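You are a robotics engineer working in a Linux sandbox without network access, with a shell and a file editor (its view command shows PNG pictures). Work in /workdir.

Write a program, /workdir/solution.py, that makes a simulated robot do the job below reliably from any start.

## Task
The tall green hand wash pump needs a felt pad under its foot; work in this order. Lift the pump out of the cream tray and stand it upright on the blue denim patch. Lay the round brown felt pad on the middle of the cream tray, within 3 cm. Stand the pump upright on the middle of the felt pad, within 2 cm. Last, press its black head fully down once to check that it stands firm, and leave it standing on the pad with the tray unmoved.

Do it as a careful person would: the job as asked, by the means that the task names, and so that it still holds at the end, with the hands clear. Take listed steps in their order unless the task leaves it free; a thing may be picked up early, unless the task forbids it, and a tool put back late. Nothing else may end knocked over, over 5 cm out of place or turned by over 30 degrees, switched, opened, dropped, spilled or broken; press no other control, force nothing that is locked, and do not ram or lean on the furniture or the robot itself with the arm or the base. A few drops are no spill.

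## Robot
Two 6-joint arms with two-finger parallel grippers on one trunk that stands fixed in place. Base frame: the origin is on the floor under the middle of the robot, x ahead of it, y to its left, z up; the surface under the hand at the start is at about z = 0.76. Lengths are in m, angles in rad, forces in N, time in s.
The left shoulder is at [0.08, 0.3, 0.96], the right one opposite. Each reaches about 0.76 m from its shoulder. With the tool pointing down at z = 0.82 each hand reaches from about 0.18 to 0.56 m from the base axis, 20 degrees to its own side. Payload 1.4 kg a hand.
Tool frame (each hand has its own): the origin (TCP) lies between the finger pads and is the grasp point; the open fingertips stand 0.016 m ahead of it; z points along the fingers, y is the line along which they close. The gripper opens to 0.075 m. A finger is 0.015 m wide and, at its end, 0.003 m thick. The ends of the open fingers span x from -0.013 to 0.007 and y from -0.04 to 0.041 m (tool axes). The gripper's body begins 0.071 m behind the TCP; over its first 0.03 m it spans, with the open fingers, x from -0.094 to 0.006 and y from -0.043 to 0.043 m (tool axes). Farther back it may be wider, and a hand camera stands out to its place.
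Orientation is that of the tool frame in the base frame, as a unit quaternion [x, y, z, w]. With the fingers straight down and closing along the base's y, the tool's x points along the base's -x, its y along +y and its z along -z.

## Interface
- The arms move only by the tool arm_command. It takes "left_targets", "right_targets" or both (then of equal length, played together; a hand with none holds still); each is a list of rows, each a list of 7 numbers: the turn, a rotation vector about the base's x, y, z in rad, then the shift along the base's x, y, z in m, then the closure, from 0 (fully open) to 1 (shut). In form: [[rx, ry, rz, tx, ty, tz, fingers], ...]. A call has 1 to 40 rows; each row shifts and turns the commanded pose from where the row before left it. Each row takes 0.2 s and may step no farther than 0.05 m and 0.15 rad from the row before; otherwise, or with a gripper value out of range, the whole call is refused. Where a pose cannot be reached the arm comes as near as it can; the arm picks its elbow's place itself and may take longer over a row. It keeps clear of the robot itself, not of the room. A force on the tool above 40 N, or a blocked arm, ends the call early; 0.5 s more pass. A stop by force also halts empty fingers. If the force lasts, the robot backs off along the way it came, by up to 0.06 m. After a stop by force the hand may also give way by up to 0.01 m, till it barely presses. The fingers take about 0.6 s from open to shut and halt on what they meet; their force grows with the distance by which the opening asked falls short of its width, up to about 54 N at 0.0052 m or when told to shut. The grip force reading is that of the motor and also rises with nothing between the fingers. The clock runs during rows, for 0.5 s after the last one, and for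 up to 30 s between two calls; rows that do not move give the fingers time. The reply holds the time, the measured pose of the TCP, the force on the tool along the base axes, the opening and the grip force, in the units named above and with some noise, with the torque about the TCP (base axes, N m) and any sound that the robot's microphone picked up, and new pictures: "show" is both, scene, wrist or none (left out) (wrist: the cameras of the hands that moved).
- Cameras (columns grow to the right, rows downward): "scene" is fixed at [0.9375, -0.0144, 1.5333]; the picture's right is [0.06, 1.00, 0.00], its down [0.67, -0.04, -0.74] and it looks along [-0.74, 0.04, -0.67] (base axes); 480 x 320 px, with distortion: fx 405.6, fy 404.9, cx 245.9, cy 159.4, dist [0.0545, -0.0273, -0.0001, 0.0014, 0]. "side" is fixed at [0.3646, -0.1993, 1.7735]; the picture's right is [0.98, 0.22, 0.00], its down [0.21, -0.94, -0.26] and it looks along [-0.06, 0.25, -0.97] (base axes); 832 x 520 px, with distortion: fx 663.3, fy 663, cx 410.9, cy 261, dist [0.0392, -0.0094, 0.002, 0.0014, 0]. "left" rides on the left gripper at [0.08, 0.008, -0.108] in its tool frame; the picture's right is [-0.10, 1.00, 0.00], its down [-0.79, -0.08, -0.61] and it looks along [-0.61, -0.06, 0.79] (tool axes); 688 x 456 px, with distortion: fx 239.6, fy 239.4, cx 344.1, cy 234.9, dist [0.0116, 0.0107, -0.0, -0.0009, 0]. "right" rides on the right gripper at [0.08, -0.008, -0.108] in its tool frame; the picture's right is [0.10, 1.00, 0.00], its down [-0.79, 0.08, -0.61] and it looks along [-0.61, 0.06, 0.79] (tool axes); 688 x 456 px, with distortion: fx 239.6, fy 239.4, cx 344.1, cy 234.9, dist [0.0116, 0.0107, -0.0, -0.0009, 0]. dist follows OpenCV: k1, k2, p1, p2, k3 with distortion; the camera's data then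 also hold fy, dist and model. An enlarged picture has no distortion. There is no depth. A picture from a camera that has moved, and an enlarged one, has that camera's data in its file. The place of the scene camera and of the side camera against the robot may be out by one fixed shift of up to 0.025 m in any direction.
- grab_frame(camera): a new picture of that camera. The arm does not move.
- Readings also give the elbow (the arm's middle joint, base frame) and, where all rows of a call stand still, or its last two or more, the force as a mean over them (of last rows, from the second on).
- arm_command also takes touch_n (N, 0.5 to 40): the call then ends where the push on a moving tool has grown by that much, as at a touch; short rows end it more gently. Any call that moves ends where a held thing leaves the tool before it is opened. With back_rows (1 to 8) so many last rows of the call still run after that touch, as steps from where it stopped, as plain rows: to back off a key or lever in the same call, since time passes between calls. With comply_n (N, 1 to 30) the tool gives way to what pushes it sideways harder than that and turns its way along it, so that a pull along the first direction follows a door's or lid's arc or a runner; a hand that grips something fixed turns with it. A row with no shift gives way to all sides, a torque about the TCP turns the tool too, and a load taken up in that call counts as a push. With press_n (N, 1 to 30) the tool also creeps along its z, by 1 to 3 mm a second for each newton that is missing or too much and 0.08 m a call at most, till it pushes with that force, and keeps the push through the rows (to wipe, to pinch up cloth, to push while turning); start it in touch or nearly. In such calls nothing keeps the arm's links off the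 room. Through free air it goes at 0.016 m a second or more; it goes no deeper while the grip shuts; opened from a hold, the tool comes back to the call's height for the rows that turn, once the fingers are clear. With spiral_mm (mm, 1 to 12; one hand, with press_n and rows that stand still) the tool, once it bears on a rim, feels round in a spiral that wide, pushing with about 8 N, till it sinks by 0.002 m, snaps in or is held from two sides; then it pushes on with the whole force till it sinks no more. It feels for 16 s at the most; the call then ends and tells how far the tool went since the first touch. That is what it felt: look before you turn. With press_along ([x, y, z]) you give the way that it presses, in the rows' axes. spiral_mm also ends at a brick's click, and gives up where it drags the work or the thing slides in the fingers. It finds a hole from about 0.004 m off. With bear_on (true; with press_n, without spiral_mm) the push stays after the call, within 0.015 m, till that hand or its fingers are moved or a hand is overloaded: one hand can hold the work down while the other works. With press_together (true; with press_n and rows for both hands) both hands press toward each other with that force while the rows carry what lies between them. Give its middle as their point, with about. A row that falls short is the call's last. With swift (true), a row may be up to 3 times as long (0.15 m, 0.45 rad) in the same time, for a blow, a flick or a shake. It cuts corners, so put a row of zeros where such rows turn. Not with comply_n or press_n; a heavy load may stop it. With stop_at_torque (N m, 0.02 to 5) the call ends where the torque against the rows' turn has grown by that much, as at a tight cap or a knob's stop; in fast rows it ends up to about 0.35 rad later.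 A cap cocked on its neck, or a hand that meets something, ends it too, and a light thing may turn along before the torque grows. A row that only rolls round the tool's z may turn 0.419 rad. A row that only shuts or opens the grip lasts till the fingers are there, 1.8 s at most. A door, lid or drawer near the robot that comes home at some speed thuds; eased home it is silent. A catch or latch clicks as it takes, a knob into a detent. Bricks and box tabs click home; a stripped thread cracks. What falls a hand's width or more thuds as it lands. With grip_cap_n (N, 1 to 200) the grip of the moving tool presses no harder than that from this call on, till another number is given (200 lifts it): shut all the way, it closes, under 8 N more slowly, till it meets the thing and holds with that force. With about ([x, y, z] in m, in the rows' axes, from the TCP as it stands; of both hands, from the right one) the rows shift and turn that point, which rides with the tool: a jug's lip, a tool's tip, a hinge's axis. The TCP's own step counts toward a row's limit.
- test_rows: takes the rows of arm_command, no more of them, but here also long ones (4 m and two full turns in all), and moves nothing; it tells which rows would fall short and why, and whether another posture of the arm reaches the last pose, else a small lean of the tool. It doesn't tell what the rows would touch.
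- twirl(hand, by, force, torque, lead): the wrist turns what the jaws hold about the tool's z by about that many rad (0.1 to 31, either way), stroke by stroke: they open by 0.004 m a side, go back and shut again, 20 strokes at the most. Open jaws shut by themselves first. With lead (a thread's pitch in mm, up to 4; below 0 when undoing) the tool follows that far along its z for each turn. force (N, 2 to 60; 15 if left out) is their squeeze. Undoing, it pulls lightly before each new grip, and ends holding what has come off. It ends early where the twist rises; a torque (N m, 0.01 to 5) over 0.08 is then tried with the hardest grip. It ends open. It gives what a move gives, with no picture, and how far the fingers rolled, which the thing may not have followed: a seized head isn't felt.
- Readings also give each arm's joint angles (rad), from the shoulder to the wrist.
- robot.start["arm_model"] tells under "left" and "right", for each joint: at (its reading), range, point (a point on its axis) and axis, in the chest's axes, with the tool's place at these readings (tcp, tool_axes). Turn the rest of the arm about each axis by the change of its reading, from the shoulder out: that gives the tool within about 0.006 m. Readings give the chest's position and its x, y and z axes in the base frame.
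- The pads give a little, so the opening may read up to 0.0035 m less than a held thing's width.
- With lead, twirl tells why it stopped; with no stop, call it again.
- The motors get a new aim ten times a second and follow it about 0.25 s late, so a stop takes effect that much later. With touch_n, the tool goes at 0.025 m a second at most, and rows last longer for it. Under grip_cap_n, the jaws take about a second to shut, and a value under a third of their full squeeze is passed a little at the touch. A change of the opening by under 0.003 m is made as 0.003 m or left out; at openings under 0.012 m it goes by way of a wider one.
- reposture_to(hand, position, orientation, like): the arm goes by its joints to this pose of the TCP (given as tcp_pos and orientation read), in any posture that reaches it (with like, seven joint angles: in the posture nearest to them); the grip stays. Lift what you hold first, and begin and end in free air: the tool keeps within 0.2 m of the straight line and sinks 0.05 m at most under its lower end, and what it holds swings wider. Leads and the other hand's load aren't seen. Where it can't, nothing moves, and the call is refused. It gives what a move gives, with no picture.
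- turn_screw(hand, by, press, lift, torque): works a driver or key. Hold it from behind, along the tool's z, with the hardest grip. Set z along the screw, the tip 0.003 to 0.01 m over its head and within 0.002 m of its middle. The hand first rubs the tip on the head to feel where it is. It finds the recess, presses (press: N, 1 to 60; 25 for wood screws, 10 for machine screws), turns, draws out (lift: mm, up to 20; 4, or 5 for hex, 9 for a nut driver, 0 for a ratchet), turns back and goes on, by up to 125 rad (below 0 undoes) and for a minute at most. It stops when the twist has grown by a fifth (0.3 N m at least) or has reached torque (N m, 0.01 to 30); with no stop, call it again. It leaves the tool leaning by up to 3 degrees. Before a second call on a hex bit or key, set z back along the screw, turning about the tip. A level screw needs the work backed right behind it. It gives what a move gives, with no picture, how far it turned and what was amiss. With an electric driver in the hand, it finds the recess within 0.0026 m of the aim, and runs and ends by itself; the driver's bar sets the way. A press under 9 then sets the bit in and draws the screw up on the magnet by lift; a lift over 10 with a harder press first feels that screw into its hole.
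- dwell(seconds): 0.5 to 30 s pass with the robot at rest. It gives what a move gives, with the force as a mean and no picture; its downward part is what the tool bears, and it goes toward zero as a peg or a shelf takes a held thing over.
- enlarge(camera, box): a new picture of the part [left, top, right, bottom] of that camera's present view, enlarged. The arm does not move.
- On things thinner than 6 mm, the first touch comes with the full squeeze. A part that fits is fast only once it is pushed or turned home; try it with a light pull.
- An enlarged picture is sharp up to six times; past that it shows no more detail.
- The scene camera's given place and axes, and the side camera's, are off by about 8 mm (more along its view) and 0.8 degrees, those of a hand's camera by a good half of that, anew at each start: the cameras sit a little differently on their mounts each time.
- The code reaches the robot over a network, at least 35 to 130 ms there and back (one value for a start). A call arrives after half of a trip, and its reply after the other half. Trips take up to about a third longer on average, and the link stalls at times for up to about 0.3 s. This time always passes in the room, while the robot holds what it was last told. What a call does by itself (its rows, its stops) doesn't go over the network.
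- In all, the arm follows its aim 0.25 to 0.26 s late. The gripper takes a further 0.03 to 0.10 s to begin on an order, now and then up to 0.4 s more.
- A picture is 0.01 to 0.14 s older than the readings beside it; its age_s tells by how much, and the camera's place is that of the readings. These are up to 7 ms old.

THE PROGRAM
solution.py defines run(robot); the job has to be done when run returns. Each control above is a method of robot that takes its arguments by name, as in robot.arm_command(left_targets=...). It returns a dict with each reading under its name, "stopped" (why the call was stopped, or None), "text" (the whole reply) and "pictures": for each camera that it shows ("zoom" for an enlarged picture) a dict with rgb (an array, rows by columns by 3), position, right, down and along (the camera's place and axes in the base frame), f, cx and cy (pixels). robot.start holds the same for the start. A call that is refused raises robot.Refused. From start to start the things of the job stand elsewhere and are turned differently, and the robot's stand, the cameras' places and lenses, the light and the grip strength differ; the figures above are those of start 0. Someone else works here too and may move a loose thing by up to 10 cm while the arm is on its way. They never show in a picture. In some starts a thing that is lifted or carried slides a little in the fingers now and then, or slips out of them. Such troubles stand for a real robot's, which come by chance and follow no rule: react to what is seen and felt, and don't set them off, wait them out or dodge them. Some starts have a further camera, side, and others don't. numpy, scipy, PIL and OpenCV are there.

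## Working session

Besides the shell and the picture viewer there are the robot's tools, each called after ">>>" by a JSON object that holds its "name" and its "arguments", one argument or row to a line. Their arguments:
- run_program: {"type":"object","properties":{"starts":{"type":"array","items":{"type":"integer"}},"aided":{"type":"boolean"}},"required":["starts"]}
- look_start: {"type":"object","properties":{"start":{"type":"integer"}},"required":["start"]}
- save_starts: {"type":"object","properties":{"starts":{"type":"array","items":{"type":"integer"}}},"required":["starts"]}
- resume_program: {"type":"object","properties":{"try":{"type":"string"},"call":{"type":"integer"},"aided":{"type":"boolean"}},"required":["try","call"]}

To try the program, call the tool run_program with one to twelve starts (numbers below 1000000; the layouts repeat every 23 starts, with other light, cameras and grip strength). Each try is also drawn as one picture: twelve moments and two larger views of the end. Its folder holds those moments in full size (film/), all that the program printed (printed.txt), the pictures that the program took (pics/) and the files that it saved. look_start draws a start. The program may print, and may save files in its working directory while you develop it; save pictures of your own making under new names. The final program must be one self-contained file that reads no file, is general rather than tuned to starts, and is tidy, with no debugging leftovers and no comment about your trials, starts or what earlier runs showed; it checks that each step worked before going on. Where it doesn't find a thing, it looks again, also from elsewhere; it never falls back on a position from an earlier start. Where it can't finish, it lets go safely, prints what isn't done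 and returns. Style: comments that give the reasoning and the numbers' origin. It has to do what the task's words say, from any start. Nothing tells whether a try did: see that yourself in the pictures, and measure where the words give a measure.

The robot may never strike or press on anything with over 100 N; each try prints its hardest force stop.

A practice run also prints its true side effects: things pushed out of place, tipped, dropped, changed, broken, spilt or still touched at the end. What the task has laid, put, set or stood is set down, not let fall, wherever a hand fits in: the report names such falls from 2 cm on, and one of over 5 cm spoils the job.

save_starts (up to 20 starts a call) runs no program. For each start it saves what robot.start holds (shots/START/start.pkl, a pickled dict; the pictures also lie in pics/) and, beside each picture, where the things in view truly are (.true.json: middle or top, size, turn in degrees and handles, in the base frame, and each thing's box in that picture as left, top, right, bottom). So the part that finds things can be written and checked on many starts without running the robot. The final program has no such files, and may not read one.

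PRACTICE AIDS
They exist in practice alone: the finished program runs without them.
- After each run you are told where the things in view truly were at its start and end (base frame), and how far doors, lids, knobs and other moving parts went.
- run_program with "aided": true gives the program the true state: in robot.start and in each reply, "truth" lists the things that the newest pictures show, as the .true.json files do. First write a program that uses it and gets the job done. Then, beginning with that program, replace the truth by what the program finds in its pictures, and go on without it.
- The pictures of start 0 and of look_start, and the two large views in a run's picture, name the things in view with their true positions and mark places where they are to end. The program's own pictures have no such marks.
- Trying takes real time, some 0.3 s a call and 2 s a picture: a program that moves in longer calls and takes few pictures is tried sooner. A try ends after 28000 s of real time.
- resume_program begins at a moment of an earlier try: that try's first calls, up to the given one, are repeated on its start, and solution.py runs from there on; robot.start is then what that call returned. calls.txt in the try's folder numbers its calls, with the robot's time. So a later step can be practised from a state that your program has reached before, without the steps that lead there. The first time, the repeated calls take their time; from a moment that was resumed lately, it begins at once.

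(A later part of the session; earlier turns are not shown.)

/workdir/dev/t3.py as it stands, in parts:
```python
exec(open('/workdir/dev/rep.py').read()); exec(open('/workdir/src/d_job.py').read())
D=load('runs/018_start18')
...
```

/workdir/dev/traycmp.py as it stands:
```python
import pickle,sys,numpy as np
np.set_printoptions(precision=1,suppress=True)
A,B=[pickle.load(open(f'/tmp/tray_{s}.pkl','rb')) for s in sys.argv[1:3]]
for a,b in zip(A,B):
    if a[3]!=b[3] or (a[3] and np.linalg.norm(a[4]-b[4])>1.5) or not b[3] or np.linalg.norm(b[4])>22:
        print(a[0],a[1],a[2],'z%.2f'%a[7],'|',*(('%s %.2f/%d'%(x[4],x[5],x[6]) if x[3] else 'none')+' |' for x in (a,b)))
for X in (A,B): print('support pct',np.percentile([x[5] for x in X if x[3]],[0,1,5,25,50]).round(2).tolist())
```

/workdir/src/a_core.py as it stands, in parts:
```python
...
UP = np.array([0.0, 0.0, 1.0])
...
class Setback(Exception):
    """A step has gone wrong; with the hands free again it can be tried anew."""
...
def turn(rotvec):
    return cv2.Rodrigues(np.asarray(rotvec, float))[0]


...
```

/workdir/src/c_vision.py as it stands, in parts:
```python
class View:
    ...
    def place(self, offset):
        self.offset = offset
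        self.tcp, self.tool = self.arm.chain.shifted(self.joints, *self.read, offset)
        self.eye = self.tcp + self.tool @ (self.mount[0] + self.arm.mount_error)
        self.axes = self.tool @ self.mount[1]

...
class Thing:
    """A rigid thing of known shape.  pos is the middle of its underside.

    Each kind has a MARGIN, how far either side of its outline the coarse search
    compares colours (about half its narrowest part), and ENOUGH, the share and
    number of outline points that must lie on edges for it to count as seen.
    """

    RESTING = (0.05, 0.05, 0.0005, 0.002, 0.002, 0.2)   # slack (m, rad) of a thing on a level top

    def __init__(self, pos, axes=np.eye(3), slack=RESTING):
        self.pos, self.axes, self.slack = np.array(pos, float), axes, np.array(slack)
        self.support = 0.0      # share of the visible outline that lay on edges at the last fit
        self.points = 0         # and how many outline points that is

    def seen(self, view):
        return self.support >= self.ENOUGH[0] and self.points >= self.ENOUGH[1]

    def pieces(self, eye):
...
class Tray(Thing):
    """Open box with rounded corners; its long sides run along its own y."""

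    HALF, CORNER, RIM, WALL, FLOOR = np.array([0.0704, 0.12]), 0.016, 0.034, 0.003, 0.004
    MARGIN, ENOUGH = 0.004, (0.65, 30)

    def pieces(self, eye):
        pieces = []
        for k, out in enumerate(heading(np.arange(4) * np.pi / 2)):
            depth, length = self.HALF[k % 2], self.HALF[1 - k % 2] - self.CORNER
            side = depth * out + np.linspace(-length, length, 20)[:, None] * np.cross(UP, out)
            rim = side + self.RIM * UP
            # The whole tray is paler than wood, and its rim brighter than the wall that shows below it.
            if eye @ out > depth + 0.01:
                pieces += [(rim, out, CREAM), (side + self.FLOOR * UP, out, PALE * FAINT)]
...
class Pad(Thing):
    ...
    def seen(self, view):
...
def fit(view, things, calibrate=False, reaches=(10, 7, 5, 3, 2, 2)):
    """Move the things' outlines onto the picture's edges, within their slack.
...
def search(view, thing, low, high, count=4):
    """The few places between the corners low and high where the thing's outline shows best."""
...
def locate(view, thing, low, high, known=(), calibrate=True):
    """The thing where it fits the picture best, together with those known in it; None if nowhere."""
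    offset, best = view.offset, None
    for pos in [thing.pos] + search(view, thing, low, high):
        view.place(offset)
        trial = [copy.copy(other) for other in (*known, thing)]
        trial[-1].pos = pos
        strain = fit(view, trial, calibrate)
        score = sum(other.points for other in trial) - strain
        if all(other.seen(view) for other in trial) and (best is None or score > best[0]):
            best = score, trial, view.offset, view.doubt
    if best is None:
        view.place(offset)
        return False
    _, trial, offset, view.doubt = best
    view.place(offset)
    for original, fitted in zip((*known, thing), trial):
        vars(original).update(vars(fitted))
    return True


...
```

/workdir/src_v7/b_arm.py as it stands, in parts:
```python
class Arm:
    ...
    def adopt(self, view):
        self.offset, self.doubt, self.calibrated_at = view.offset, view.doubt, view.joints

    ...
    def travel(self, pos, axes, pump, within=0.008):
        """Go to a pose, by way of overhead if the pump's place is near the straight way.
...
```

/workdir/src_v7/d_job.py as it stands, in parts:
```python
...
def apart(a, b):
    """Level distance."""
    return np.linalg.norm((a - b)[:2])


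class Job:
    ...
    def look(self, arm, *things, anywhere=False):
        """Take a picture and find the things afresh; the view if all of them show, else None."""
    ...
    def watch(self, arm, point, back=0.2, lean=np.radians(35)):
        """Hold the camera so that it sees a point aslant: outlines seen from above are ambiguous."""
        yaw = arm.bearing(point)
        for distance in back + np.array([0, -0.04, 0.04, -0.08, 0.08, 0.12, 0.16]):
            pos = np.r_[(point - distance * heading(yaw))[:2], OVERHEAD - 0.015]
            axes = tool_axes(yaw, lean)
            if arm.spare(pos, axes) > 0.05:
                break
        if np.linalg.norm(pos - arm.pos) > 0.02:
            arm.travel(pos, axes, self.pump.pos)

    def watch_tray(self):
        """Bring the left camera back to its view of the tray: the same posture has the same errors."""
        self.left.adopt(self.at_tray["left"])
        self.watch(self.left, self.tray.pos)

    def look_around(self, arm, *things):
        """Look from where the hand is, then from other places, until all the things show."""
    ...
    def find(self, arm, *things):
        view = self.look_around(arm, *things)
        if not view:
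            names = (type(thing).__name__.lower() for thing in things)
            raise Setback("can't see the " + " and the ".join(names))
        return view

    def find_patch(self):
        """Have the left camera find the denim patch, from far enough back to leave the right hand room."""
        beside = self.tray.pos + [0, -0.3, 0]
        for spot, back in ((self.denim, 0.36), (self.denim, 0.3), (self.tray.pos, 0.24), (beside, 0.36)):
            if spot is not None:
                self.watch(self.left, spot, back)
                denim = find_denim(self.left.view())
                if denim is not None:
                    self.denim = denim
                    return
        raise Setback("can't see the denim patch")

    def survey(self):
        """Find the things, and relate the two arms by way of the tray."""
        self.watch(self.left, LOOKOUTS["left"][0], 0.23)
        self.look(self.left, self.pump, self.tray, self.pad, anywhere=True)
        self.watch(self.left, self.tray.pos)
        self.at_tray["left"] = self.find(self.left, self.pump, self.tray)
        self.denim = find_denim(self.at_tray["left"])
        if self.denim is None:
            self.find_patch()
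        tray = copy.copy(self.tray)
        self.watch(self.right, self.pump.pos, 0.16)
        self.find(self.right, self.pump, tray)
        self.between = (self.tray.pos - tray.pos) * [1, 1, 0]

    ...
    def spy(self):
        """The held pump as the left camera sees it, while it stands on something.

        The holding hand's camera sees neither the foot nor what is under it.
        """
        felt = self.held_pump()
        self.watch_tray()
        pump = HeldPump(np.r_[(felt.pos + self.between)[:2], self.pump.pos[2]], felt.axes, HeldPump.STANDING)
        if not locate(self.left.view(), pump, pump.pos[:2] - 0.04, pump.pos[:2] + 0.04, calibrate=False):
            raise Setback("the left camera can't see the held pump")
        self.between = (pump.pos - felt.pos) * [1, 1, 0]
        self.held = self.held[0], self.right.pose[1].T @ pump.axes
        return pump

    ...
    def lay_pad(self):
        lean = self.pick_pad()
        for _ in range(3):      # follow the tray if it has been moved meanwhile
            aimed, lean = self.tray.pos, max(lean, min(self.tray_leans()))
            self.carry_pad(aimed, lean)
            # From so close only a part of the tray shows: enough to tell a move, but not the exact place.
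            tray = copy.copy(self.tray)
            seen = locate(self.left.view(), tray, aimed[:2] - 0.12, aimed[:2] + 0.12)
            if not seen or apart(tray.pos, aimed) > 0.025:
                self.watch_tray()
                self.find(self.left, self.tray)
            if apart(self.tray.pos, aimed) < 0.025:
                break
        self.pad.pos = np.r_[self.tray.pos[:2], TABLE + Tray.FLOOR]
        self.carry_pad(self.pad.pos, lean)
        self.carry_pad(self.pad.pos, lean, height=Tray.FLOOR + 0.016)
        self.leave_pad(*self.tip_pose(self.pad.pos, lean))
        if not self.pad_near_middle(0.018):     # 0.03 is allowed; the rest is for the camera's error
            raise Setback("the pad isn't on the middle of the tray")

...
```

```bash
cd /workdir && python3 - <<'E'
p='src/c_vision.py'; s=open(p).read()
old=s[s.index("    offset, best = view.offset, None\n    for pos in [thing.pos]"):s.index("    if best is None:\n        view.place(offset)\n        return False")]
new='''    offset, best, probe = view.offset, None, copy.copy(thing)
    for probe.axes in [thing.axes] + [turn(angle * UP) for angle in thing.TURNS]:
        view.place(offset)
        for probe.pos in [thing.pos] + search(view, probe, low, high):
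            view.place(offset)
            trial = [copy.copy(other) for other in (*known, probe)]
            strain = fit(view, trial, calibrate)
            score = sum(other.points for other in trial) - strain
            if all(other.seen(view) for other in trial) and (best is None or score > best[0]):
                best = score, trial, view.offset, view.doubt
        if best:
            break
'''
new='''    offset, best = view.offset, None
    for axes in [thing.axes] + [turn(angle * UP) for angle in thing.TURNS]:
        turned = copy.copy(thing)
        turned.axes = axes
        view.place(offset)
        for pos in [thing.pos] + search(view, turned, low, high):
            view.place(offset)
            trial = [copy.copy(other) for other in (*known, turned)]
            trial[-1].pos = pos
            strain = fit(view, trial, calibrate)
            score = sum(other.points for other in trial) - strain
            if all(other.seen(view) for other in trial) and (best is None or score > best[0]):
                best = score, trial, view.offset, view.doubt
        if best:
            break
'''
s=s.replace(old,new)
s=s.replace('''0.002, 0.002, 0.2)   # slack (m, rad) of a thing on a level top
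''','''0.002, 0.002, 0.2)   # slack (m, rad) of a thing on a level top
    TURNS = ()      # headings to try if it isn't found as it last was; a round thing needs none
''')
s=s.replace('''    MARGIN, ENOUGH = 0.004, (0.65, 30)
''','''    MARGIN, ENOUGH = 0.004, (0.65, 30)
    TURNS = np.radians([-10, 10, -30, 30, -50, 50, -70, 70, 90])    # a fit pulls in from 10 degrees off
''')
open(p,'w').write(s)

p='src/d_job.py'; s=open(p).read()
s=s.replace('''        """Hold the camera so that it sees a point aslant: outlines seen from above are ambiguous."""
''','''        """Hold the camera so that it sees a point aslant, as outlines from above are ambiguous; whether it moved."""
''')
s=s.replace('''        if np.linalg.norm(pos - arm.pos) > 0.02:
            arm.travel(pos, axes, self.pump.pos)
''','''        elsewhere = np.linalg.norm(pos - arm.pos) > 0.02
        if elsewhere:
            arm.travel(pos, axes, self.pump.pos)
        return elsewhere
''')
s=s.replace('''        self.left.adopt(self.at_tray["left"])
        self.watch(self.left, self.tray.pos)

''','''        if "left" in self.at_tray:
            self.left.adopt(self.at_tray["left"])
        self.watch(self.left, self.tray.pos)

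''')
s=s.replace('''    def find_patch(self):''','''    def look_at_tray(self, *things):
        """Whether the tray and these things show in the left camera's view of the tray.

        From elsewhere only a part of the tray may show, which just tells where to look.
        """
        self.watch_tray()
        for _ in range(3):
            view = self.look_around(self.left, *things, self.tray)
            if not view:
                break
            if not self.watch(self.left, self.tray.pos):
                self.at_tray["left"] = view
                return True
        return False

    def find_patch(self):''')
s=s.replace('''        self.watch(self.left, self.tray.pos)
        self.at_tray["left"] = self.find(self.left, self.pump, self.tray)
''','''        if not self.look_at_tray(self.pump):
            raise Setback("can't see the pump and the tray")
''')
s=s.replace('''        self.watch_tray()
        view = self.look_around(self.left, self.pad, self.tray)
        if not view or apart(self.pad.pos, self.tray.pos) > within:
            return False
        self.at_tray["left"] = view
        return True
''','''        return self.look_at_tray(self.pad) and apart(self.pad.pos, self.tray.pos) < within
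''')
s=s.replace('''            if not seen or apart(tray.pos, aimed) > 0.025:
                self.watch_tray()
                self.find(self.left, self.tray)
''','''            if (not seen or apart(tray.pos, aimed) > 0.025) and not self.look_at_tray():
                raise Setback("can't see the tray")
''')
s=s.replace('''        self.find(self.left, self.pump, self.tray)
        if apart(self.tray.pos, before) > 0.015:    # the camera has it to about 0.008
            raise Setback("the tray has shifted")
''','''        if not self.look_at_tray(self.pump) or apart(self.tray.pos, before) > 0.015:    # twice the camera's error
            raise Setback("the tray doesn't show where it was")
''')
open(p,'w').write(s)
E
cp /tmp/tray_src.pkl /tmp/tray_mid.pkl; export OMP_NUM_THREADS=1 OPENBLAS_NUM_THREADS=1; time python3 dev/traytest.py src 037 036 035 034 032 031 030 02; python3 dev/traycmp.py mid src | grep -v "^028_start19\|^036_start2 " | cut -c1-110 | awk 'NR<=45 || !/028_start14/'
```

```text
1244 found 1236
024_start17 6 right z0.96 | [-28.5  10.4] 0.84/79 | [-28.5  10.4] 0.84/79 |
024_start21 7 right z0.95 | [-22.5  12.9] 0.84/80 | [-22.5  12.9] 0.84/80 |
024_start3 65 left z0.83 | [ 9.7 39. ] 0.68/36 | [ 9.7 39. ] 0.68/36 |
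025_start13 429 left z0.97 | [ -2.  -59.9] 0.77/55 | [ -2.  -59.9] 0.77/55 |
025_start13 489 left z0.96 | [ -2.1 -61.5] 0.67/50 | [ -2.1 -61.5] 0.67/50 |
025_start13 545 left z0.95 | [-21.9   4.6] 0.90/44 | [-21.9   4.6] 0.90/44 |
025_start13 592 left z0.97 | none | [ 15.5 -25.7] 0.76/41 |
025_start13 694 left z0.95 | [-22.2   4.8] 0.91/47 | [-22.2   4.8] 0.91/47 |
025_start17 6 right z0.96 | [-28.1  10.5] 0.84/79 | [-28.1  10.5] 0.84/79 |
025_start9 71 left z0.82 | [-10.1 -21.2] 0.70/54 | [-10.1 -21.2] 0.70/54 |
027_start17 6 right z0.95 | [-59.9  17.5] 0.77/72 | [-59.9  17.5] 0.77/72 |
027_start9 66 left z0.82 | [ 7.2 34.6] 0.67/36 | [ 7.2 34.6] 0.67/36 |
028_start14 93 left z0.97 | none | [1.6 6.1] 0.94/97 |
028_start14 97 left z0.97 | none | [2.4 3.5] 0.99/102 |
028_start14 116 left z0.97 | none | [2.3 5.9] 0.99/102 |
028_start14 118 left z0.97 | none | [1.6 6.6] 0.99/102 |
028_start14 120 left z0.97 | none | [2.  4.9] 0.98/102 |
028_start14 122 left z0.97 | none | [2.6 7.5] 1.00/103 |
028_start14 124 left z0.97 | none | [ 235.6 -484.9] 0.66/61 |
028_start14 126 left z0.97 | none | [4.6 5.9] 0.79/82 |
028_start14 128 left z0.97 | none | [2.4 8.2] 0.99/103 |
028_start14 130 left z0.97 | none | [2.3 5. ] 0.99/102 |
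028_start14 132 left z0.97 | none | [2.6 7.6] 0.99/102 |
028_start14 134 left z0.97 | none | [10.1 -2.5] 0.97/41 |
028_start14 138 left z0.97 | none | [2.5 7.4] 0.98/102 |
028_start14 140 left z0.97 | none | [2.8 8.2] 0.99/103 |
028_start14 142 left z0.97 | none | [1.8 5.2] 0.97/100 |
028_start14 144 left z0.97 | none | [2.3 7.6] 1.00/102 |
028_start14 146 left z0.97 | none | [ 235.8 -484.8] 0.67/63 |
028_start14 148 left z0.97 | none | [4.1 5.5] 0.84/87 |
028_start14 150 left z0.97 | none | [2.1 7.5] 0.99/103 |
028_start14 152 left z0.97 | none | [2.2 4.8] 0.97/100 |
028_start14 154 left z0.97 | none | [2.2 7.6] 1.00/103 |
028_start14 156 left z0.97 | none | none |
028_start14 160 left z0.97 | none | [2.6 7.4] 0.99/103 |
028_start14 162 left z0.97 | none | [1.5 6.5] 0.99/103 |
028_start14 164 left z0.97 | none | [2.  5.3] 0.99/102 |
028_start14 166 left z0.97 | none | [2.  7.1] 1.00/102 |
028_start14 168 left z0.97 | none | [ 9.4 -4.3] 0.71/32 |
028_start14 170 left z0.97 | none | [4.8 5.5] 0.79/81 |
028_start14 172 left z0.97 | none | [2.1 8. ] 0.99/103 |
028_start14 174 left z0.97 | none | [2.4 5.4] 0.97/100 |
028_start14 176 left z0.97 | none | [2.3 7.4] 1.00/103 |
028_start14 178 left z0.97 | none | [ 9.3 -4.1] 0.79/34 |
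028_start14 182 left z0.97 | none | [2.5 7.5] 0.98/101 |
030_start20 132 left z0.97 | [33.2  9.8] 0.86/78 | [33.2  9.8] 0.86/78 |
030_start20 153 left z0.97 | [22.6 10.4] 0.83/86 | [22.6 10.4] 0.83/86 |
030_start20 155 left z0.97 | [20.5 12. ] 0.88/91 | [20.5 12. ] 0.88/91 |
030_start20 159 left z0.97 | [24.7 13.2] 0.82/85 | [24.7 13.2] 0.82/85 |
030_start20 182 left z0.82 | [27.8  6.1] 0.72/61 | [27.8  6.1] 0.72/61 |
031_start12 7 right z0.97 | none | [21.6 -1.9] 0.74/69 |
031_start20 99 left z0.97 | [20.6  8.2] 0.88/90 | [20.6  8.2] 0.88/90 |
032_start20 94 left z0.97 | [33.   7.7] 0.90/82 | [33.   7.7] 0.90/82 |
032_start20 119 left z0.97 | [21.1  9.4] 0.84/87 | [21.1  9.4] 0.84/87 |
032_start9 104 left z0.82 | [ 5.8 38.5] 0.68/36 | [ 5.8 38.5] 0.68/36 |
034_start20 77 left z0.82 | [26.9 10. ] 0.68/57 | [26.9 10. ] 0.68/57 |
034_start3 61 left z0.83 | [10.6 37.1] 0.68/35 | [10.6 37.1] 0.68/35 |
036_start0 71 left z0.82 | none | [ 52.1 -60.4] 0.66/40 |
036_start13 71 left z0.82 | [-42.5 -14.7] 0.65/31 | [-42.5 -14.7] 0.65/31 |
037_start10 72 left z0.83 | [ 22.6 -17.7] 0.68/61 | [ 22.6 -17.7] 0.68/61 |
037_start12 64 left z0.82 | none | none |
037_start17 6 right z0.95 | [-60.6  17.3] 0.78/72 | [-60.6  17.3] 0.78/72 |
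037_start21 7 right z0.96 | [-24.   12.9] 0.82/78 | [-24.   12.9] 0.82/78 |
037_start4 69 left z0.82 | none | none |
037_start4 78 left z0.98 | [17.4 17. ] 0.76/49 | [17.4 17. ] 0.76/49 |
037_start4 80 left z0.82 | none | none |
037_start4 90 left z0.97 | [18.1 17.9] 0.73/48 | [18.1 17.9] 0.73/48 |
037_start4 118 left z0.97 | [17.  17.8] 0.74/48 | [17.  17.8] 0.74/48 |
037_start4 162 left z0.97 | [ 20.3 -12.9] 0.69/55 | [ 20.3 -12.9] 0.69/55 |
support pct [0.65, 0.68, 0.79, 0.87, 0.89]
support pct [0.65, 0.67, 0.78, 0.87, 0.89]
real	4m56.526s
user	9m37.274s
sys	0m2.097s
```

```bash
cd /workdir && python3 - <<'E'
p='src/c_vision.py'; s=open(p).read()
s=s.replace('''    for axes in [thing.axes] + [turn(angle * UP) for angle in thing.TURNS]:
        turned = copy.copy(thing)
        turned.axes = axes
''','''    for axes in [thing.axes] + [turn(angle * UP) for angle in thing.TURNS]:
        turned = copy.copy(thing)
        turned.axes = axes
        least = 0 if axes is thing.axes else 0.77   # among so many headings, chance fits reach 0.7
''')
s=s.replace('''            if all(other.seen(view) for other in trial) and (best is None or score > best[0]):
''','''            seen = trial[-1].support >= least and all(other.seen(view) for other in trial)
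            if seen and (best is None or score > best[0]):
''')
open(p,'w').write(s)
E
sed -n '/^def locate/,/^def find_denim/p' src/c_vision.py; ./build.sh; cat dev/t_keel.py; grep -n -E "^==|>> Set|!!" runs/036_start5/trace.txt | grep -v -E "watch_tray|look_around|== find$|== carry" | cut -c1-150 | head -80
```

```text
def locate(view, thing, low, high, known=(), calibrate=True):
    """The thing where it fits the picture best, together with those known in it; None if nowhere."""
    offset, best = view.offset, None
    for axes in [thing.axes] + [turn(angle * UP) for angle in thing.TURNS]:
        turned = copy.copy(thing)
        turned.axes = axes
        least = 0 if axes is thing.axes else 0.77   # among so many headings, chance fits reach 0.7
        view.place(offset)
        for pos in [thing.pos] + search(view, turned, low, high):
            view.place(offset)
            trial = [copy.copy(other) for other in (*known, turned)]
            trial[-1].pos = pos
            strain = fit(view, trial, calibrate)
            score = sum(other.points for other in trial) - strain
            seen = trial[-1].support >= least and all(other.seen(view) for other in trial)
            if seen and (best is None or score > best[0]):
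                best = score, trial, view.offset, view.doubt
        if best:
            break
    if best is None:
        view.place(offset)
        return False
    _, trial, offset, view.doubt = best
    view.place(offset)
    for original, fitted in zip((*known, thing), trial):
        vars(original).update(vars(fitted))
    return True


def find_denim(view):
1433 lines

_cp = Job.centre_pump; _cnt = [0]
def _cp2(self, top):
    _cnt[0] += 1
    if _cnt[0] == 1:
        a = np.random.default_rng().uniform(0, 2 * np.pi); off = 0.0105 * heading(np.array(a)); _print('OFF', off * 1000)
        top = top + off
    return _cp(self, top)
Job.centre_pump = _cp2
3:== survey
23:== pump_to_denim
24:== grasp_pump
40:== take_hold
56:== find_patch
60:== set_down
74:== loosen
79:== withdraw
86:== lay_pad
87:== pick_pad
88:== find_pad
95:== reach_pad
96:== roomiest
97:== tray_leans
120:== tray_leans
130:== leave_pad
142:== pad_near_middle
149:== pump_to_pad
150:== grasp_pump
165:== take_hold
178:== pad_near_middle
188:== centre_pump
189:== set_down
224:== set_down
257:== set_down
286:== loosen
291:== leans
295:== leans
301:== take_hold
308:   >> Setback: the pump leans on the pad.
309:== free_hands
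310:== free_left
313:== free_right
322:== set_down
336:== loosen
341:== withdraw
344:== pump_to_pad
345:== grasp_pump
362:== take_hold
375:== pad_near_middle
385:== centre_pump
386:== set_down
412:== set_down
429:== loosen
434:== leans
438:== leans
442:== withdraw
454:== press_head
455:== touch_head
490:   !! heard click
526:== check_end
```

>>> {"name": "run_program", "arguments": {
  "starts": [101,102,103,104,105,106,107,108],
  "aided": true
}}

```text
start 101: the program ran to its end; ended at 221 s after 198 calls; force stops 0; side effects: none; picture: runs/038_start101/film.png
truly, at the start (base frame, m): hand wash pump middle [0.485, 0.05, 0.84], turned 90.0 degrees; denim patch middle [0.482, -0.218, 0.763], its own corners [[0.569, -0.27, 0.763], [0.555, -0.153, 0.765], [0.398, -0.168, 0.763], [0.412, -0.285, 0.763]], 100% lying open; felt pad middle [0.561, 0.25, 0.762], turned 0.0 degrees; guest tray middle [0.485, 0.05, 0.777], turned 90.0 degrees; hand wash pump head middle [0.492, 0.05, 0.939], slid to -0.0 (shut 0.0, open 0.013); red wool cake middle [0.456, 0.4, 0.79], turned -90.0 degrees; sewing machine sew key middle [0.636, -0.398, 0.925], slid to -0.0 (shut 0.0, open 0.002); sewing machine foot lifter middle [0.676, -0.353, 0.943], turned to 40.0 degrees (shut 0.0, open 40.0); sewing machine presser foot middle [0.678, -0.398, 0.852], slid to 0.016 (shut 0.0, open 0.016); wool winder crank middle [0.529, 0.56, 0.829], turned to 0.0 degrees (shut 0.0, open 180.0); wool winder spindle middle [0.586, 0.56, 0.873], turned to 0.0 degrees (shut 0.0, open 90.0); white bobbin middle [0.736, -0.22, 0.766], turned 90.0 degrees; blue thread spool middle [0.716, -0.14, 0.781], turned 90.0 degrees; sewing machine middle [0.676, -0.53, 0.899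], turned -90.0 degrees; brass thimble middle [0.676, -0.06, 0.771], turned 90.0 degrees; button press ram middle [0.751, 0.129, 0.937], slid to 0.0 (shut 0.0, open 0.076)
truly, at the end (base frame, m): hand wash pump middle [0.489, 0.06, 0.844], turned 90.0 degrees; denim patch middle [0.482, -0.218, 0.763], its own corners [[0.569, -0.27, 0.763], [0.555, -0.153, 0.765], [0.398, -0.168, 0.763], [0.412, -0.285, 0.763]], 100% lying open; felt pad middle [0.491, 0.058, 0.766], turned -23.0 degrees; guest tray middle [0.485, 0.05, 0.777], turned 90.0 degrees; hand wash pump head middle [0.496, 0.061, 0.943], slid to -0.0 (shut 0.0, open 0.013); red wool cake middle [0.456, 0.4, 0.79], turned -90.0 degrees; button press lever middle [0.679, 0.098, 1.082], turned to 0.0 degrees (shut 0.0, open 66.0); brass thimble middle [0.676, -0.06, 0.771], turned 90.0 degrees; blue thread spool middle [0.716, -0.14, 0.781], turned 90.0 degrees; button press ram middle [0.751, 0.129, 0.937], slid to 0.0 (shut 0.0, open 0.076); sewing machine foot lifter middle [0.676, -0.353, 0.943], turned to 40.0 degrees (shut 0.0, open 40.0); sewing machine sew key middle [0.636, -0.398, 0.925], slid to -0.0 (shut 0.0, open 0.002)
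truly, parts that move: hand wash pump head slides from 0 (shut) to 13 (open) mm: -0 at the start, -0 to 13 on the way, -0 at the end; sewing machine sew key slides from 0 (shut) to 2 (open) mm: -0 at the start, -0 to -0 on the way, -0 at the end; sewing machine foot lifter turns from 0 (shut) to 40 (open) degrees: 40 at the start, 40 to 40 on the way, 40 at the end; sewing machine presser foot slides from 0 (shut) to 16 (open) mm: 16 at the start, 16 to 16 on the way, 16 at the end; wool winder crank turns from 0 (shut) to 180 (open) degrees: 0 at the start, 0 to 0 on the way, 0 at the end; wool winder spindle turns from 0 (shut) to 90 (open) degrees: 0 at the start, 0 to 0 on the way, 0 at the end; button press ram slides from 0 (shut) to 76 (open) mm: 0 at the start, 0 to 0 on the way, 0 at the end; button press lever turns from 0 (shut) to 66 (open) degrees: 0 at the start, 0 to 0 on the way, 0 at the end
Finished.
calls 198 pics 56 time 220.2

start 102: the program ran to its end; ended at 265 s after 226 calls; force stops 0; side effects: none; picture: runs/038_start102/film.png
truly, at the start (base frame, m): hand wash pump middle [0.535, 0.1, 0.84], turned 90.0 degrees; denim patch middle [0.532, -0.168, 0.763], its own corners [[0.619, -0.22, 0.763], [0.605, -0.103, 0.765], [0.448, -0.118, 0.763], [0.462, -0.235, 0.763]], 100% lying open; felt pad middle [0.566, 0.308, 0.762], turned -9.0 degrees; guest tray middle [0.535, 0.1, 0.777], turned 90.0 degrees; hand wash pump head middle [0.542, 0.1, 0.939], slid to -0.0 (shut 0.0, open 0.013); red wool cake middle [0.506, 0.45, 0.79], turned -90.0 degrees; sewing machine sew key middle [0.686, -0.348, 0.925], slid to -0.0 (shut 0.0, open 0.002); sewing machine foot lifter middle [0.726, -0.303, 0.943], turned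 to 40.0 degrees (shut 0.0, open 40.0); sewing machine presser foot middle [0.728, -0.348, 0.852], slid to 0.016 (shut 0.0, open 0.016); wool winder crank middle [0.579, 0.61, 0.829], turned to 0.0 degrees (shut 0.0, open 180.0); sewing machine middle [0.726, -0.48, 0.899], turned -90.0 degrees; wool winder spindle middle [0.636, 0.61, 0.873], turned to 0.0 degrees (shut 0.0, open 90.0); button press lever middle [0.729, 0.148, 1.082], turned to 0.0 degrees (shut 0.0, open 66.0); sewing machine switch middle [0.668, -0.62, 0.85], turned to -7.0 degrees (shut -7.0, open 7.0); button press ram middle [0.801, 0.179, 0.937], slid to 0.0 (shut 0.0, open 0.076); white bobbin middle [0.786, -0.17, 0.766], turned 90.0 degrees
truly, at the end (base frame, m): hand wash pump middle [0.536, 0.099, 0.844], turned 96.0 degrees; denim patch middle [0.532, -0.168, 0.763], its own corners [[0.619, -0.22, 0.763], [0.605, -0.103, 0.765], [0.448, -0.118, 0.763], [0.462, -0.235, 0.763]], 100% lying open; felt pad middle [0.539, 0.1, 0.766], turned -42.0 degrees; guest tray middle [0.535, 0.1, 0.777], turned 90.0 degrees; hand wash pump head middle [0.543, 0.099, 0.943], slid to -0.0 (shut 0.0, open 0.013); red wool cake middle [0.506, 0.45, 0.79], turned -90.0 degrees; brass thimble middle [0.726, -0.01, 0.771], turned 90.0 degrees; button press lever middle [0.729, 0.148, 1.082], turned to 0.0 degrees (shut 0.0, open 66.0); blue thread spool middle [0.766, -0.09, 0.781], turned 90.0 degrees; sewing machine foot lifter middle [0.726, -0.303, 0.943], turned to 40.0 degrees (shut 0.0, open 40.0); sewing machine sew key middle [0.686, -0.348, 0.925], slid to -0.0 (shut 0.0, open 0.002)
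truly, parts that move: hand wash pump head slides from 0 (shut) to 13 (open) mm: -0 at the start, -0 to 13 on the way, -0 at the end; sewing machine sew key slides from 0 (shut) to 2 (open) mm: -0 at the start, -0 to -0 on the way, -0 at the end; sewing machine foot lifter turns from 0 (shut) to 40 (open) degrees: 40 at the start, 40 to 40 on the way, 40 at the end; sewing machine presser foot slides from 0 (shut) to 16 (open) mm: 16 at the start, 16 to 16 on the way, 16 at the end; wool winder crank turns from 0 (shut) to 180 (open) degrees: 0 at the start, 0 to 0 on the way, 0 at the end; wool winder spindle turns from 0 (shut) to 90 (open) degrees: 0 at the start, 0 to 0 on the way, 0 at the end; button press lever turns from 0 (shut) to 66 (open) degrees: 0 at the start, 0 to 0 on the way, 0 at the end; sewing machine switch turns from -7 (shut) to 7 (open) degrees: -7 at the start, -7 to -7 on the way, -7 at the end
Setback: the pad isn't where it was.
Finished.
calls 226 pics 59 time 264.3

start 103: the program ran to its end; ended at 217 s after 201 calls; force stops 0; side effects: none; picture: runs/038_start103/film.png
truly, at the start (base frame, m): hand wash pump middle [0.485, 0.1, 0.84], turned 90.0 degrees; denim patch middle [0.482, -0.168, 0.763], its own corners [[0.569, -0.22, 0.763], [0.555, -0.103, 0.765], [0.398, -0.118, 0.763], [0.412, -0.235, 0.763]], 100% lying open; felt pad middle [0.565, 0.335, 0.762], turned 57.0 degrees; guest tray middle [0.485, 0.1, 0.777], turned 90.0 degrees; hand wash pump head middle [0.492, 0.1, 0.939], slid to -0.0 (shut 0.0, open 0.013); red wool cake middle [0.456, 0.45, 0.79], turned -90.0 degrees; sewing machine sew key middle [0.636, -0.348, 0.925], slid to -0.0 (shut 0.0, open 0.002); sewing machine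 foot lifter middle [0.676, -0.303, 0.943], turned to 40.0 degrees (shut 0.0, open 40.0); wool winder crank middle [0.529, 0.61, 0.829], turned to 0.0 degrees (shut 0.0, open 180.0); sewing machine middle [0.676, -0.48, 0.899], turned -90.0 degrees; wool winder spindle middle [0.586, 0.61, 0.873], turned to 0.0 degrees (shut 0.0, open 90.0); button press lever middle [0.679, 0.148, 1.082], turned to 0.0 degrees (shut 0.0, open 66.0); button press ram middle [0.751, 0.179, 0.937], slid to 0.0 (shut 0.0, open 0.076); white bobbin middle [0.736, -0.17, 0.766], turned 90.0 degrees; blue thread spool middle [0.716, -0.09, 0.781], turned 90.0 degrees; sewing machine switch middle [0.618, -0.62, 0.85], turned to -7.0 degrees (shut -7.0, open 7.0)
truly, at the end (base frame, m): hand wash pump middle [0.481, 0.108, 0.844], turned 91.0 degrees; denim patch middle [0.482, -0.168, 0.763], its own corners [[0.569, -0.22, 0.763], [0.555, -0.103, 0.765], [0.398, -0.118, 0.763], [0.412, -0.235, 0.763]], 100% lying open; felt pad middle [0.486, 0.109, 0.766], turned 29.0 degrees; guest tray middle [0.485, 0.1, 0.777], turned 90.0 degrees; hand wash pump head middle [0.488, 0.108, 0.943], slid to -0.0 (shut 0.0, open 0.013); red wool cake middle [0.456, 0.45, 0.79], turned -90.0 degrees; brass thimble middle [0.676, -0.01, 0.771], turned 90.0 degrees; button press lever middle [0.679, 0.148, 1.082], turned to 0.0 degrees (shut 0.0, open 66.0); blue thread spool middle [0.716, -0.09, 0.781], turned 90.0 degrees; sewing machine foot lifter middle [0.676, -0.303, 0.943], turned to 40.0 degrees (shut 0.0, open 40.0); sewing machine sew key middle [0.636, -0.348, 0.925], slid to -0.0 (shut 0.0, open 0.002)
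truly, parts that move: hand wash pump head slides from 0 (shut) to 13 (open) mm: -0 at the start, -0 to 13 on the way, -0 at the end; sewing machine sew key slides from 0 (shut) to 2 (open) mm: -0 at the start, -0 to -0 on the way, -0 at the end; sewing machine foot lifter turns from 0 (shut) to 40 (open) degrees: 40 at the start, 40 to 40 on the way, 40 at the end; wool winder crank turns from 0 (shut) to 180 (open) degrees: 0 at the start, 0 to 0 on the way, 0 at the end; wool winder spindle turns from 0 (shut) to 90 (open) degrees: 0 at the start, 0 to 0 on the way, 0 at the end; button press lever turns from 0 (shut) to 66 (open) degrees: 0 at the start, 0 to 0 on the way, 0 at the end; button press ram slides from 0 (shut) to 76 (open) mm: 0 at the start, 0 to 0 on the way, 0 at the end; sewing machine switch turns from -7 (shut) to 7 (open) degrees: -7 at the start, -7 to -7 on the way, -7 at the end
Finished.
calls 201 pics 54 time 217.0

start 104: the program ran to its end; ended at 216 s after 183 calls; force stops 0; side effects: none; picture: runs/038_start104/film.png
truly, at the start (base frame, m): hand wash pump middle [0.485, 0.05, 0.84], turned 90.0 degrees; denim patch middle [0.482, -0.218, 0.763], its own corners [[0.569, -0.27, 0.763], [0.555, -0.153, 0.765], [0.398, -0.168, 0.763], [0.412, -0.285, 0.763]], 100% lying open; felt pad middle [0.525, 0.229, 0.762], turned -15.0 degrees; guest tray middle [0.485, 0.05, 0.777], turned 90.0 degrees; hand wash pump head middle [0.492, 0.05, 0.939], slid to -0.0 (shut 0.0, open 0.013); red wool cake middle [0.456, 0.4, 0.79], turned -90.0 degrees; sewing machine sew key middle [0.636, -0.398, 0.925], slid to -0.0 (shut 0.0, open 0.002); sewing machine foot lifter middle [0.676, -0.353, 0.943], turned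 to 40.0 degrees (shut 0.0, open 40.0); wool winder crank middle [0.529, 0.56, 0.829], turned to 0.0 degrees (shut 0.0, open 180.0); sewing machine presser foot middle [0.678, -0.398, 0.852], slid to 0.016 (shut 0.0, open 0.016); wool winder spindle middle [0.586, 0.56, 0.873], turned to 0.0 degrees (shut 0.0, open 90.0); white bobbin middle [0.736, -0.22, 0.766], turned 90.0 degrees; blue thread spool middle [0.716, -0.14, 0.781], turned 90.0 degrees; sewing machine middle [0.676, -0.53, 0.899], turned -90.0 degrees; brass thimble middle [0.676, -0.06, 0.771], turned 90.0 degrees; button press ram middle [0.751, 0.129, 0.937], slid to 0.0 (shut 0.0, open 0.076)
truly, at the end (base frame, m): hand wash pump middle [0.485, 0.058, 0.844], turned 93.0 degrees; denim patch middle [0.482, -0.218, 0.763], its own corners [[0.569, -0.27, 0.763], [0.555, -0.153, 0.765], [0.398, -0.168, 0.763], [0.412, -0.285, 0.763]], 100% lying open; felt pad middle [0.485, 0.059, 0.766], turned -8.0 degrees; guest tray middle [0.485, 0.05, 0.777], turned 90.0 degrees; hand wash pump head middle [0.492, 0.059, 0.943], slid to -0.0 (shut 0.0, open 0.013); red wool cake middle [0.456, 0.4, 0.79], turned -90.0 degrees; button press lever middle [0.679, 0.098, 1.082], turned to 0.0 degrees (shut 0.0, open 66.0); brass thimble middle [0.676, -0.06, 0.771], turned 90.0 degrees; blue thread spool middle [0.716, -0.14, 0.781], turned 90.0 degrees; button press ram middle [0.751, 0.129, 0.937], slid to 0.0 (shut 0.0, open 0.076); sewing machine foot lifter middle [0.676, -0.353, 0.943], turned to 40.0 degrees (shut 0.0, open 40.0); sewing machine sew key middle [0.636, -0.398, 0.925], slid to -0.0 (shut 0.0, open 0.002)
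truly, parts that move: hand wash pump head slides from 0 (shut) to 13 (open) mm: -0 at the start, -0 to 13 on the way, -0 at the end; sewing machine sew key slides from 0 (shut) to 2 (open) mm: -0 at the start, -0 to -0 on the way, -0 at the end; sewing machine foot lifter turns from 0 (shut) to 40 (open) degrees: 40 at the start, 40 to 40 on the way, 40 at the end; wool winder crank turns from 0 (shut) to 180 (open) degrees: 0 at the start, 0 to 0 on the way, 0 at the end; sewing machine presser foot slides from 0 (shut) to 16 (open) mm: 16 at the start, 16 to 16 on the way, 16 at the end; wool winder spindle turns from 0 (shut) to 90 (open) degrees: 0 at the start, 0 to 0 on the way, 0 at the end; button press ram slides from 0 (shut) to 76 (open) mm: 0 at the start, 0 to 0 on the way, 0 at the end; button press lever turns from 0 (shut) to 66 (open) degrees: 0 at the start, 0 to 0 on the way, 0 at the end
Setback: the pad isn't where it was.
Finished.
calls 183 pics 57 time 215.0

start 105: the program ran to its end; ended at 229 s after 200 calls; force stops 0; side effects: none; picture: runs/038_start105/film.png
truly, at the start (base frame, m): hand wash pump middle [0.435, 0.0, 0.84], turned 90.0 degrees; denim patch middle [0.432, -0.268, 0.763], its own corners [[0.519, -0.32, 0.763], [0.505, -0.203, 0.765], [0.348, -0.218, 0.763], [0.362, -0.335, 0.763]], 100% lying open; felt pad middle [0.36, 0.152, 0.762], turned 84.0 degrees; guest tray middle [0.435, 0.0, 0.777], turned 90.0 degrees; hand wash pump head middle [0.442, 0.0, 0.939], slid to -0.0 (shut 0.0, open 0.013); red wool cake middle [0.406, 0.35, 0.79], turned -90.0 degrees; wool winder crank middle [0.479, 0.51, 0.829], turned to 0.0 degrees (shut 0.0, open 180.0); sewing machine sew key middle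 [0.586, -0.448, 0.925], slid to -0.0 (shut 0.0, open 0.002); sewing machine foot lifter middle [0.626, -0.403, 0.943], turned to 40.0 degrees (shut 0.0, open 40.0); wool winder spindle middle [0.536, 0.51, 0.873], turned to 0.0 degrees (shut 0.0, open 90.0); sewing machine needle bar middle [0.614, -0.448, 0.88], slid to 0.0003 (shut 0.0, open 0.015); sewing machine presser foot middle [0.628, -0.448, 0.852], slid to 0.016 (shut 0.0, open 0.016); blue thread spool middle [0.666, -0.19, 0.781], turned 90.0 degrees; white bobbin middle [0.686, -0.27, 0.766], turned 90.0 degrees; brass thimble middle [0.626, -0.11, 0.771], turned 90.0 degrees; bare steel bobbin middle [0.736, -0.31, 0.766], turned 90.0 degrees
truly, at the end (base frame, m): hand wash pump middle [0.427, 0.003, 0.844], turned 91.0 degrees; denim patch middle [0.432, -0.268, 0.763], its own corners [[0.519, -0.32, 0.763], [0.505, -0.203, 0.765], [0.348, -0.218, 0.763], [0.362, -0.335, 0.763]], 100% lying open; felt pad middle [0.43, 0.004, 0.766], turned 112.0 degrees; guest tray middle [0.435, 0.0, 0.777], turned 90.0 degrees; hand wash pump head middle [0.433, 0.003, 0.943], slid to -0.0 (shut 0.0, open 0.013); red wool cake middle [0.406, 0.35, 0.79], turned -90.0 degrees; button press lever middle [0.629, 0.048, 1.082], turned to 0.0 degrees (shut 0.0, open 66.0); brass thimble middle [0.626, -0.11, 0.771], turned 90.0 degrees; button press ram middle [0.701, 0.079, 0.937], slid to 0.0 (shut 0.0, open 0.076); blue thread spool middle [0.666, -0.19, 0.781], turned 90.0 degrees
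truly, parts that move: hand wash pump head slides from 0 (shut) to 13 (open) mm: -0 at the start, -0 to 13 on the way, -0 at the end; wool winder crank turns from 0 (shut) to 180 (open) degrees: 0 at the start, 0 to 0 on the way, 0 at the end; sewing machine sew key slides from 0 (shut) to 2 (open) mm: -0 at the start, -0 to -0 on the way, -0 at the end; sewing machine foot lifter turns from 0 (shut) to 40 (open) degrees: 40 at the start, 40 to 40 on the way, 40 at the end; wool winder spindle turns from 0 (shut) to 90 (open) degrees: 0 at the start, 0 to 0 on the way, 0 at the end; sewing machine needle bar slides from 0 (shut) to 15 (open) mm: 0.3 at the start, 0.3 to 0.3 on the way, 0.3 at the end; sewing machine presser foot slides from 0 (shut) to 16 (open) mm: 16 at the start, 16 to 16 on the way, 16 at the end; button press lever turns from 0 (shut) to 66 (open) degrees: 0 at the start, 0 to 0 on the way, 0 at the end
Finished.
calls 200 pics 56 time 228.4

start 106: the program ran to its end; ended at 198 s after 168 calls; force stops 0; side effects: none; picture: runs/038_start106/film.png
truly, at the start (base frame, m): hand wash pump middle [0.485, 0.05, 0.84], turned 90.0 degrees; denim patch middle [0.482, -0.218, 0.763], its own corners [[0.569, -0.27, 0.763], [0.555, -0.153, 0.765], [0.398, -0.168, 0.763], [0.412, -0.285, 0.763]], 100% lying open; felt pad middle [0.462, 0.214, 0.762], turned -153.0 degrees; guest tray middle [0.485, 0.05, 0.777], turned 90.0 degrees; hand wash pump head middle [0.492, 0.05, 0.939], slid to -0.0 (shut 0.0, open 0.013); red wool cake middle [0.456, 0.4, 0.79], turned -90.0 degrees; sewing machine sew key middle [0.636, -0.398, 0.925], slid to -0.0 (shut 0.0, open 0.002); wool winder crank middle [0.529, 0.56, 0.829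], turned to 0.0 degrees (shut 0.0, open 180.0); wool winder spindle middle [0.586, 0.56, 0.873], turned to 0.0 degrees (shut 0.0, open 90.0); white bobbin middle [0.736, -0.22, 0.766], turned 90.0 degrees; blue thread spool middle [0.716, -0.14, 0.781], turned 90.0 degrees; sewing machine middle [0.676, -0.53, 0.899], turned -90.0 degrees; brass thimble middle [0.676, -0.06, 0.771], turned 90.0 degrees; button press ram middle [0.751, 0.129, 0.937], slid to 0.0 (shut 0.0, open 0.076); button press lever middle [0.679, 0.098, 1.082], turned to 0.0 degrees (shut 0.0, open 66.0); bare steel bobbin middle [0.786, -0.26, 0.766], turned 90.0 degrees
truly, at the end (base frame, m): hand wash pump middle [0.477, 0.054, 0.844], turned 91.0 degrees; denim patch middle [0.482, -0.218, 0.763], its own corners [[0.569, -0.27, 0.763], [0.555, -0.153, 0.765], [0.398, -0.168, 0.763], [0.412, -0.285, 0.763]], 100% lying open; felt pad middle [0.48, 0.055, 0.766], turned -149.0 degrees; guest tray middle [0.485, 0.05, 0.777], turned 90.0 degrees; hand wash pump head middle [0.483, 0.054, 0.943], slid to -0.0 (shut 0.0, open 0.013); red wool cake middle [0.456, 0.4, 0.79], turned -90.0 degrees; button press lever middle [0.679, 0.098, 1.082], turned to 0.0 degrees (shut 0.0, open 66.0); brass thimble middle [0.676, -0.06, 0.771], turned 90.0 degrees; blue thread spool middle [0.716, -0.14, 0.781], turned 90.0 degrees; button press ram middle [0.751, 0.129, 0.937], slid to 0.0 (shut 0.0, open 0.076)
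truly, parts that move: hand wash pump head slides from 0 (shut) to 13 (open) mm: -0 at the start, -0 to 13 on the way, -0 at the end; sewing machine sew key slides from 0 (shut) to 2 (open) mm: -0 at the start, -0 to -0 on the way, -0 at the end; wool winder crank turns from 0 (shut) to 180 (open) degrees: 0 at the start, 0 to 0 on the way, 0 at the end; wool winder spindle turns from 0 (shut) to 90 (open) degrees: 0 at the start, 0 to 0 on the way, 0 at the end; button press ram slides from 0 (shut) to 76 (open) mm: 0 at the start, 0 to 0 on the way, 0 at the end; button press lever turns from 0 (shut) to 66 (open) degrees: 0 at the start, 0 to 0 on the way, 0 at the end; sewing machine switch turns from -7 (shut) to 7 (open) degrees: -7 at the start, -7 to -7 on the way, -7 at the end; bobbin winder switch turns from -7 (shut) to 7 (open) degrees: -7 at the start, -7 to -7 on the way, -7 at the end
Finished.
calls 168 pics 54 time 197.6

start 107: the program ran to its end; ended at 215 s after 182 calls; force stops 0; side effects: none; picture: runs/038_start107/film.png
truly, at the start (base frame, m): hand wash pump middle [0.485, 0.05, 0.84], turned 90.0 degrees; denim patch middle [0.482, -0.218, 0.763], its own corners [[0.569, -0.27, 0.763], [0.555, -0.153, 0.765], [0.398, -0.168, 0.763], [0.412, -0.285, 0.763]], 100% lying open; felt pad middle [0.559, 0.216, 0.762], turned -130.0 degrees; guest tray middle [0.485, 0.05, 0.777], turned 90.0 degrees; hand wash pump head middle [0.492, 0.05, 0.939], slid to -0.0 (shut 0.0, open 0.013); red wool cake middle [0.456, 0.4, 0.79], turned -90.0 degrees; sewing machine sew key middle [0.636, -0.398, 0.925], slid to -0.0 (shut 0.0, open 0.002); sewing machine foot lifter middle [0.676, -0.353, 0.943], turned to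 40.0 degrees (shut 0.0, open 40.0); wool winder crank middle [0.529, 0.56, 0.829], turned to 0.0 degrees (shut 0.0, open 180.0); sewing machine presser foot middle [0.678, -0.398, 0.852], slid to 0.016 (shut 0.0, open 0.016); wool winder spindle middle [0.586, 0.56, 0.873], turned to 0.0 degrees (shut 0.0, open 90.0); white bobbin middle [0.736, -0.22, 0.766], turned 90.0 degrees; blue thread spool middle [0.716, -0.14, 0.781], turned 90.0 degrees; sewing machine middle [0.676, -0.53, 0.899], turned -90.0 degrees; brass thimble middle [0.676, -0.06, 0.771], turned 90.0 degrees; button press ram middle [0.751, 0.129, 0.937], slid to 0.0 (shut 0.0, open 0.076)
truly, at the end (base frame, m): hand wash pump middle [0.483, 0.051, 0.844], turned 94.0 degrees; denim patch middle [0.482, -0.218, 0.763], its own corners [[0.569, -0.27, 0.763], [0.555, -0.153, 0.765], [0.398, -0.168, 0.763], [0.412, -0.285, 0.763]], 100% lying open; felt pad middle [0.484, 0.053, 0.766], turned -134.0 degrees; guest tray middle [0.485, 0.05, 0.777], turned 90.0 degrees; hand wash pump head middle [0.49, 0.051, 0.943], slid to -0.0 (shut 0.0, open 0.013); red wool cake middle [0.456, 0.4, 0.79], turned -90.0 degrees; button press lever middle [0.679, 0.098, 1.082], turned to 0.0 degrees (shut 0.0, open 66.0); brass thimble middle [0.676, -0.06, 0.771], turned 90.0 degrees; blue thread spool middle [0.716, -0.14, 0.781], turned 90.0 degrees; button press ram middle [0.751, 0.129, 0.937], slid to 0.0 (shut 0.0, open 0.076); sewing machine foot lifter middle [0.676, -0.353, 0.943], turned to 40.0 degrees (shut 0.0, open 40.0); sewing machine sew key middle [0.636, -0.398, 0.925], slid to -0.0 (shut 0.0, open 0.002)
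truly, parts that move: hand wash pump head slides from 0 (shut) to 13 (open) mm: -0 at the start, -0 to 13 on the way, -0 at the end; sewing machine sew key slides from 0 (shut) to 2 (open) mm: -0 at the start, -0 to -0 on the way, -0 at the end; sewing machine foot lifter turns from 0 (shut) to 40 (open) degrees: 40 at the start, 40 to 40 on the way, 40 at the end; wool winder crank turns from 0 (shut) to 180 (open) degrees: 0 at the start, 0 to 0 on the way, 0 at the end; sewing machine presser foot slides from 0 (shut) to 16 (open) mm: 16 at the start, 16 to 16 on the way, 16 at the end; wool winder spindle turns from 0 (shut) to 90 (open) degrees: 0 at the start, 0 to 0 on the way, 0 at the end; button press ram slides from 0 (shut) to 76 (open) mm: 0 at the start, 0 to 0 on the way, 0 at the end; button press lever turns from 0 (shut) to 66 (open) degrees: 0 at the start, 0 to 0 on the way, 0 at the end
Finished.
calls 182 pics 56 time 214.7

start 108: the program ran to its end; ended at 254 s after 238 calls; force stops 0; side effects: none; picture: runs/038_start108/film.png
truly, at the start (base frame, m): hand wash pump middle [0.435, 0.05, 0.84], turned 90.0 degrees; denim patch middle [0.432, -0.218, 0.763], its own corners [[0.519, -0.27, 0.763], [0.505, -0.153, 0.765], [0.348, -0.168, 0.763], [0.362, -0.285, 0.763]], 100% lying open; felt pad middle [0.41, 0.233, 0.762], turned 6.0 degrees; guest tray middle [0.435, 0.05, 0.777], turned 90.0 degrees; hand wash pump head middle [0.442, 0.05, 0.939], slid to -0.0 (shut 0.0, open 0.013); red wool cake middle [0.406, 0.4, 0.79], turned -90.0 degrees; sewing machine sew key middle [0.586, -0.398, 0.925], slid to -0.0 (shut 0.0, open 0.002); sewing machine foot lifter middle [0.626, -0.353, 0.943], turned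 to 40.0 degrees (shut 0.0, open 40.0); sewing machine presser foot middle [0.628, -0.398, 0.852], slid to 0.016 (shut 0.0, open 0.016); wool winder crank middle [0.479, 0.56, 0.829], turned to 0.0 degrees (shut 0.0, open 180.0); wool winder spindle middle [0.536, 0.56, 0.873], turned to 0.0 degrees (shut 0.0, open 90.0); white bobbin middle [0.686, -0.22, 0.766], turned 90.0 degrees; blue thread spool middle [0.666, -0.14, 0.781], turned 90.0 degrees; sewing machine middle [0.626, -0.53, 0.899], turned -90.0 degrees; brass thimble middle [0.626, -0.06, 0.771], turned 90.0 degrees; button press ram middle [0.701, 0.129, 0.937], slid to 0.0 (shut 0.0, open 0.076)
truly, at the end (base frame, m): hand wash pump middle [0.436, 0.056, 0.844], turned 96.0 degrees; denim patch middle [0.432, -0.218, 0.763], its own corners [[0.519, -0.27, 0.763], [0.505, -0.153, 0.765], [0.348, -0.168, 0.763], [0.362, -0.285, 0.763]], 100% lying open; felt pad middle [0.438, 0.056, 0.766], turned -10.0 degrees; guest tray middle [0.435, 0.05, 0.777], turned 90.0 degrees; hand wash pump head middle [0.443, 0.056, 0.943], slid to -0.0 (shut 0.0, open 0.013); red wool cake middle [0.406, 0.4, 0.79], turned -90.0 degrees; button press lever middle [0.629, 0.098, 1.082], turned to 0.0 degrees (shut 0.0, open 66.0); brass thimble middle [0.626, -0.06, 0.771], turned 90.0 degrees; blue thread spool middle [0.666, -0.14, 0.781], turned 90.0 degrees; button press ram middle [0.701, 0.129, 0.937], slid to 0.0 (shut 0.0, open 0.076); sewing machine foot lifter middle [0.626, -0.353, 0.943], turned to 40.0 degrees (shut 0.0, open 40.0); sewing machine sew key middle [0.586, -0.398, 0.925], slid to -0.0 (shut 0.0, open 0.002)
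truly, parts that move: hand wash pump head slides from 0 (shut) to 13 (open) mm: -0 at the start, -0 to 13 on the way, -0 at the end; sewing machine sew key slides from 0 (shut) to 2 (open) mm: -0 at the start, -0 to -0 on the way, -0 at the end; sewing machine foot lifter turns from 0 (shut) to 40 (open) degrees: 40 at the start, 40 to 40 on the way, 40 at the end; sewing machine presser foot slides from 0 (shut) to 16 (open) mm: 16 at the start, 16 to 16 on the way, 16 at the end; wool winder crank turns from 0 (shut) to 180 (open) degrees: 0 at the start, 0 to 0 on the way, 0 at the end; wool winder spindle turns from 0 (shut) to 90 (open) degrees: 0 at the start, 0 to 0 on the way, 0 at the end; button press ram slides from 0 (shut) to 76 (open) mm: 0 at the start, 0 to 0 on the way, 0 at the end; button press lever turns from 0 (shut) to 66 (open) degrees: 0 at the start, 0 to 0 on the way, 0 at the end
Finished.
calls 238 pics 56 time 253.2
```

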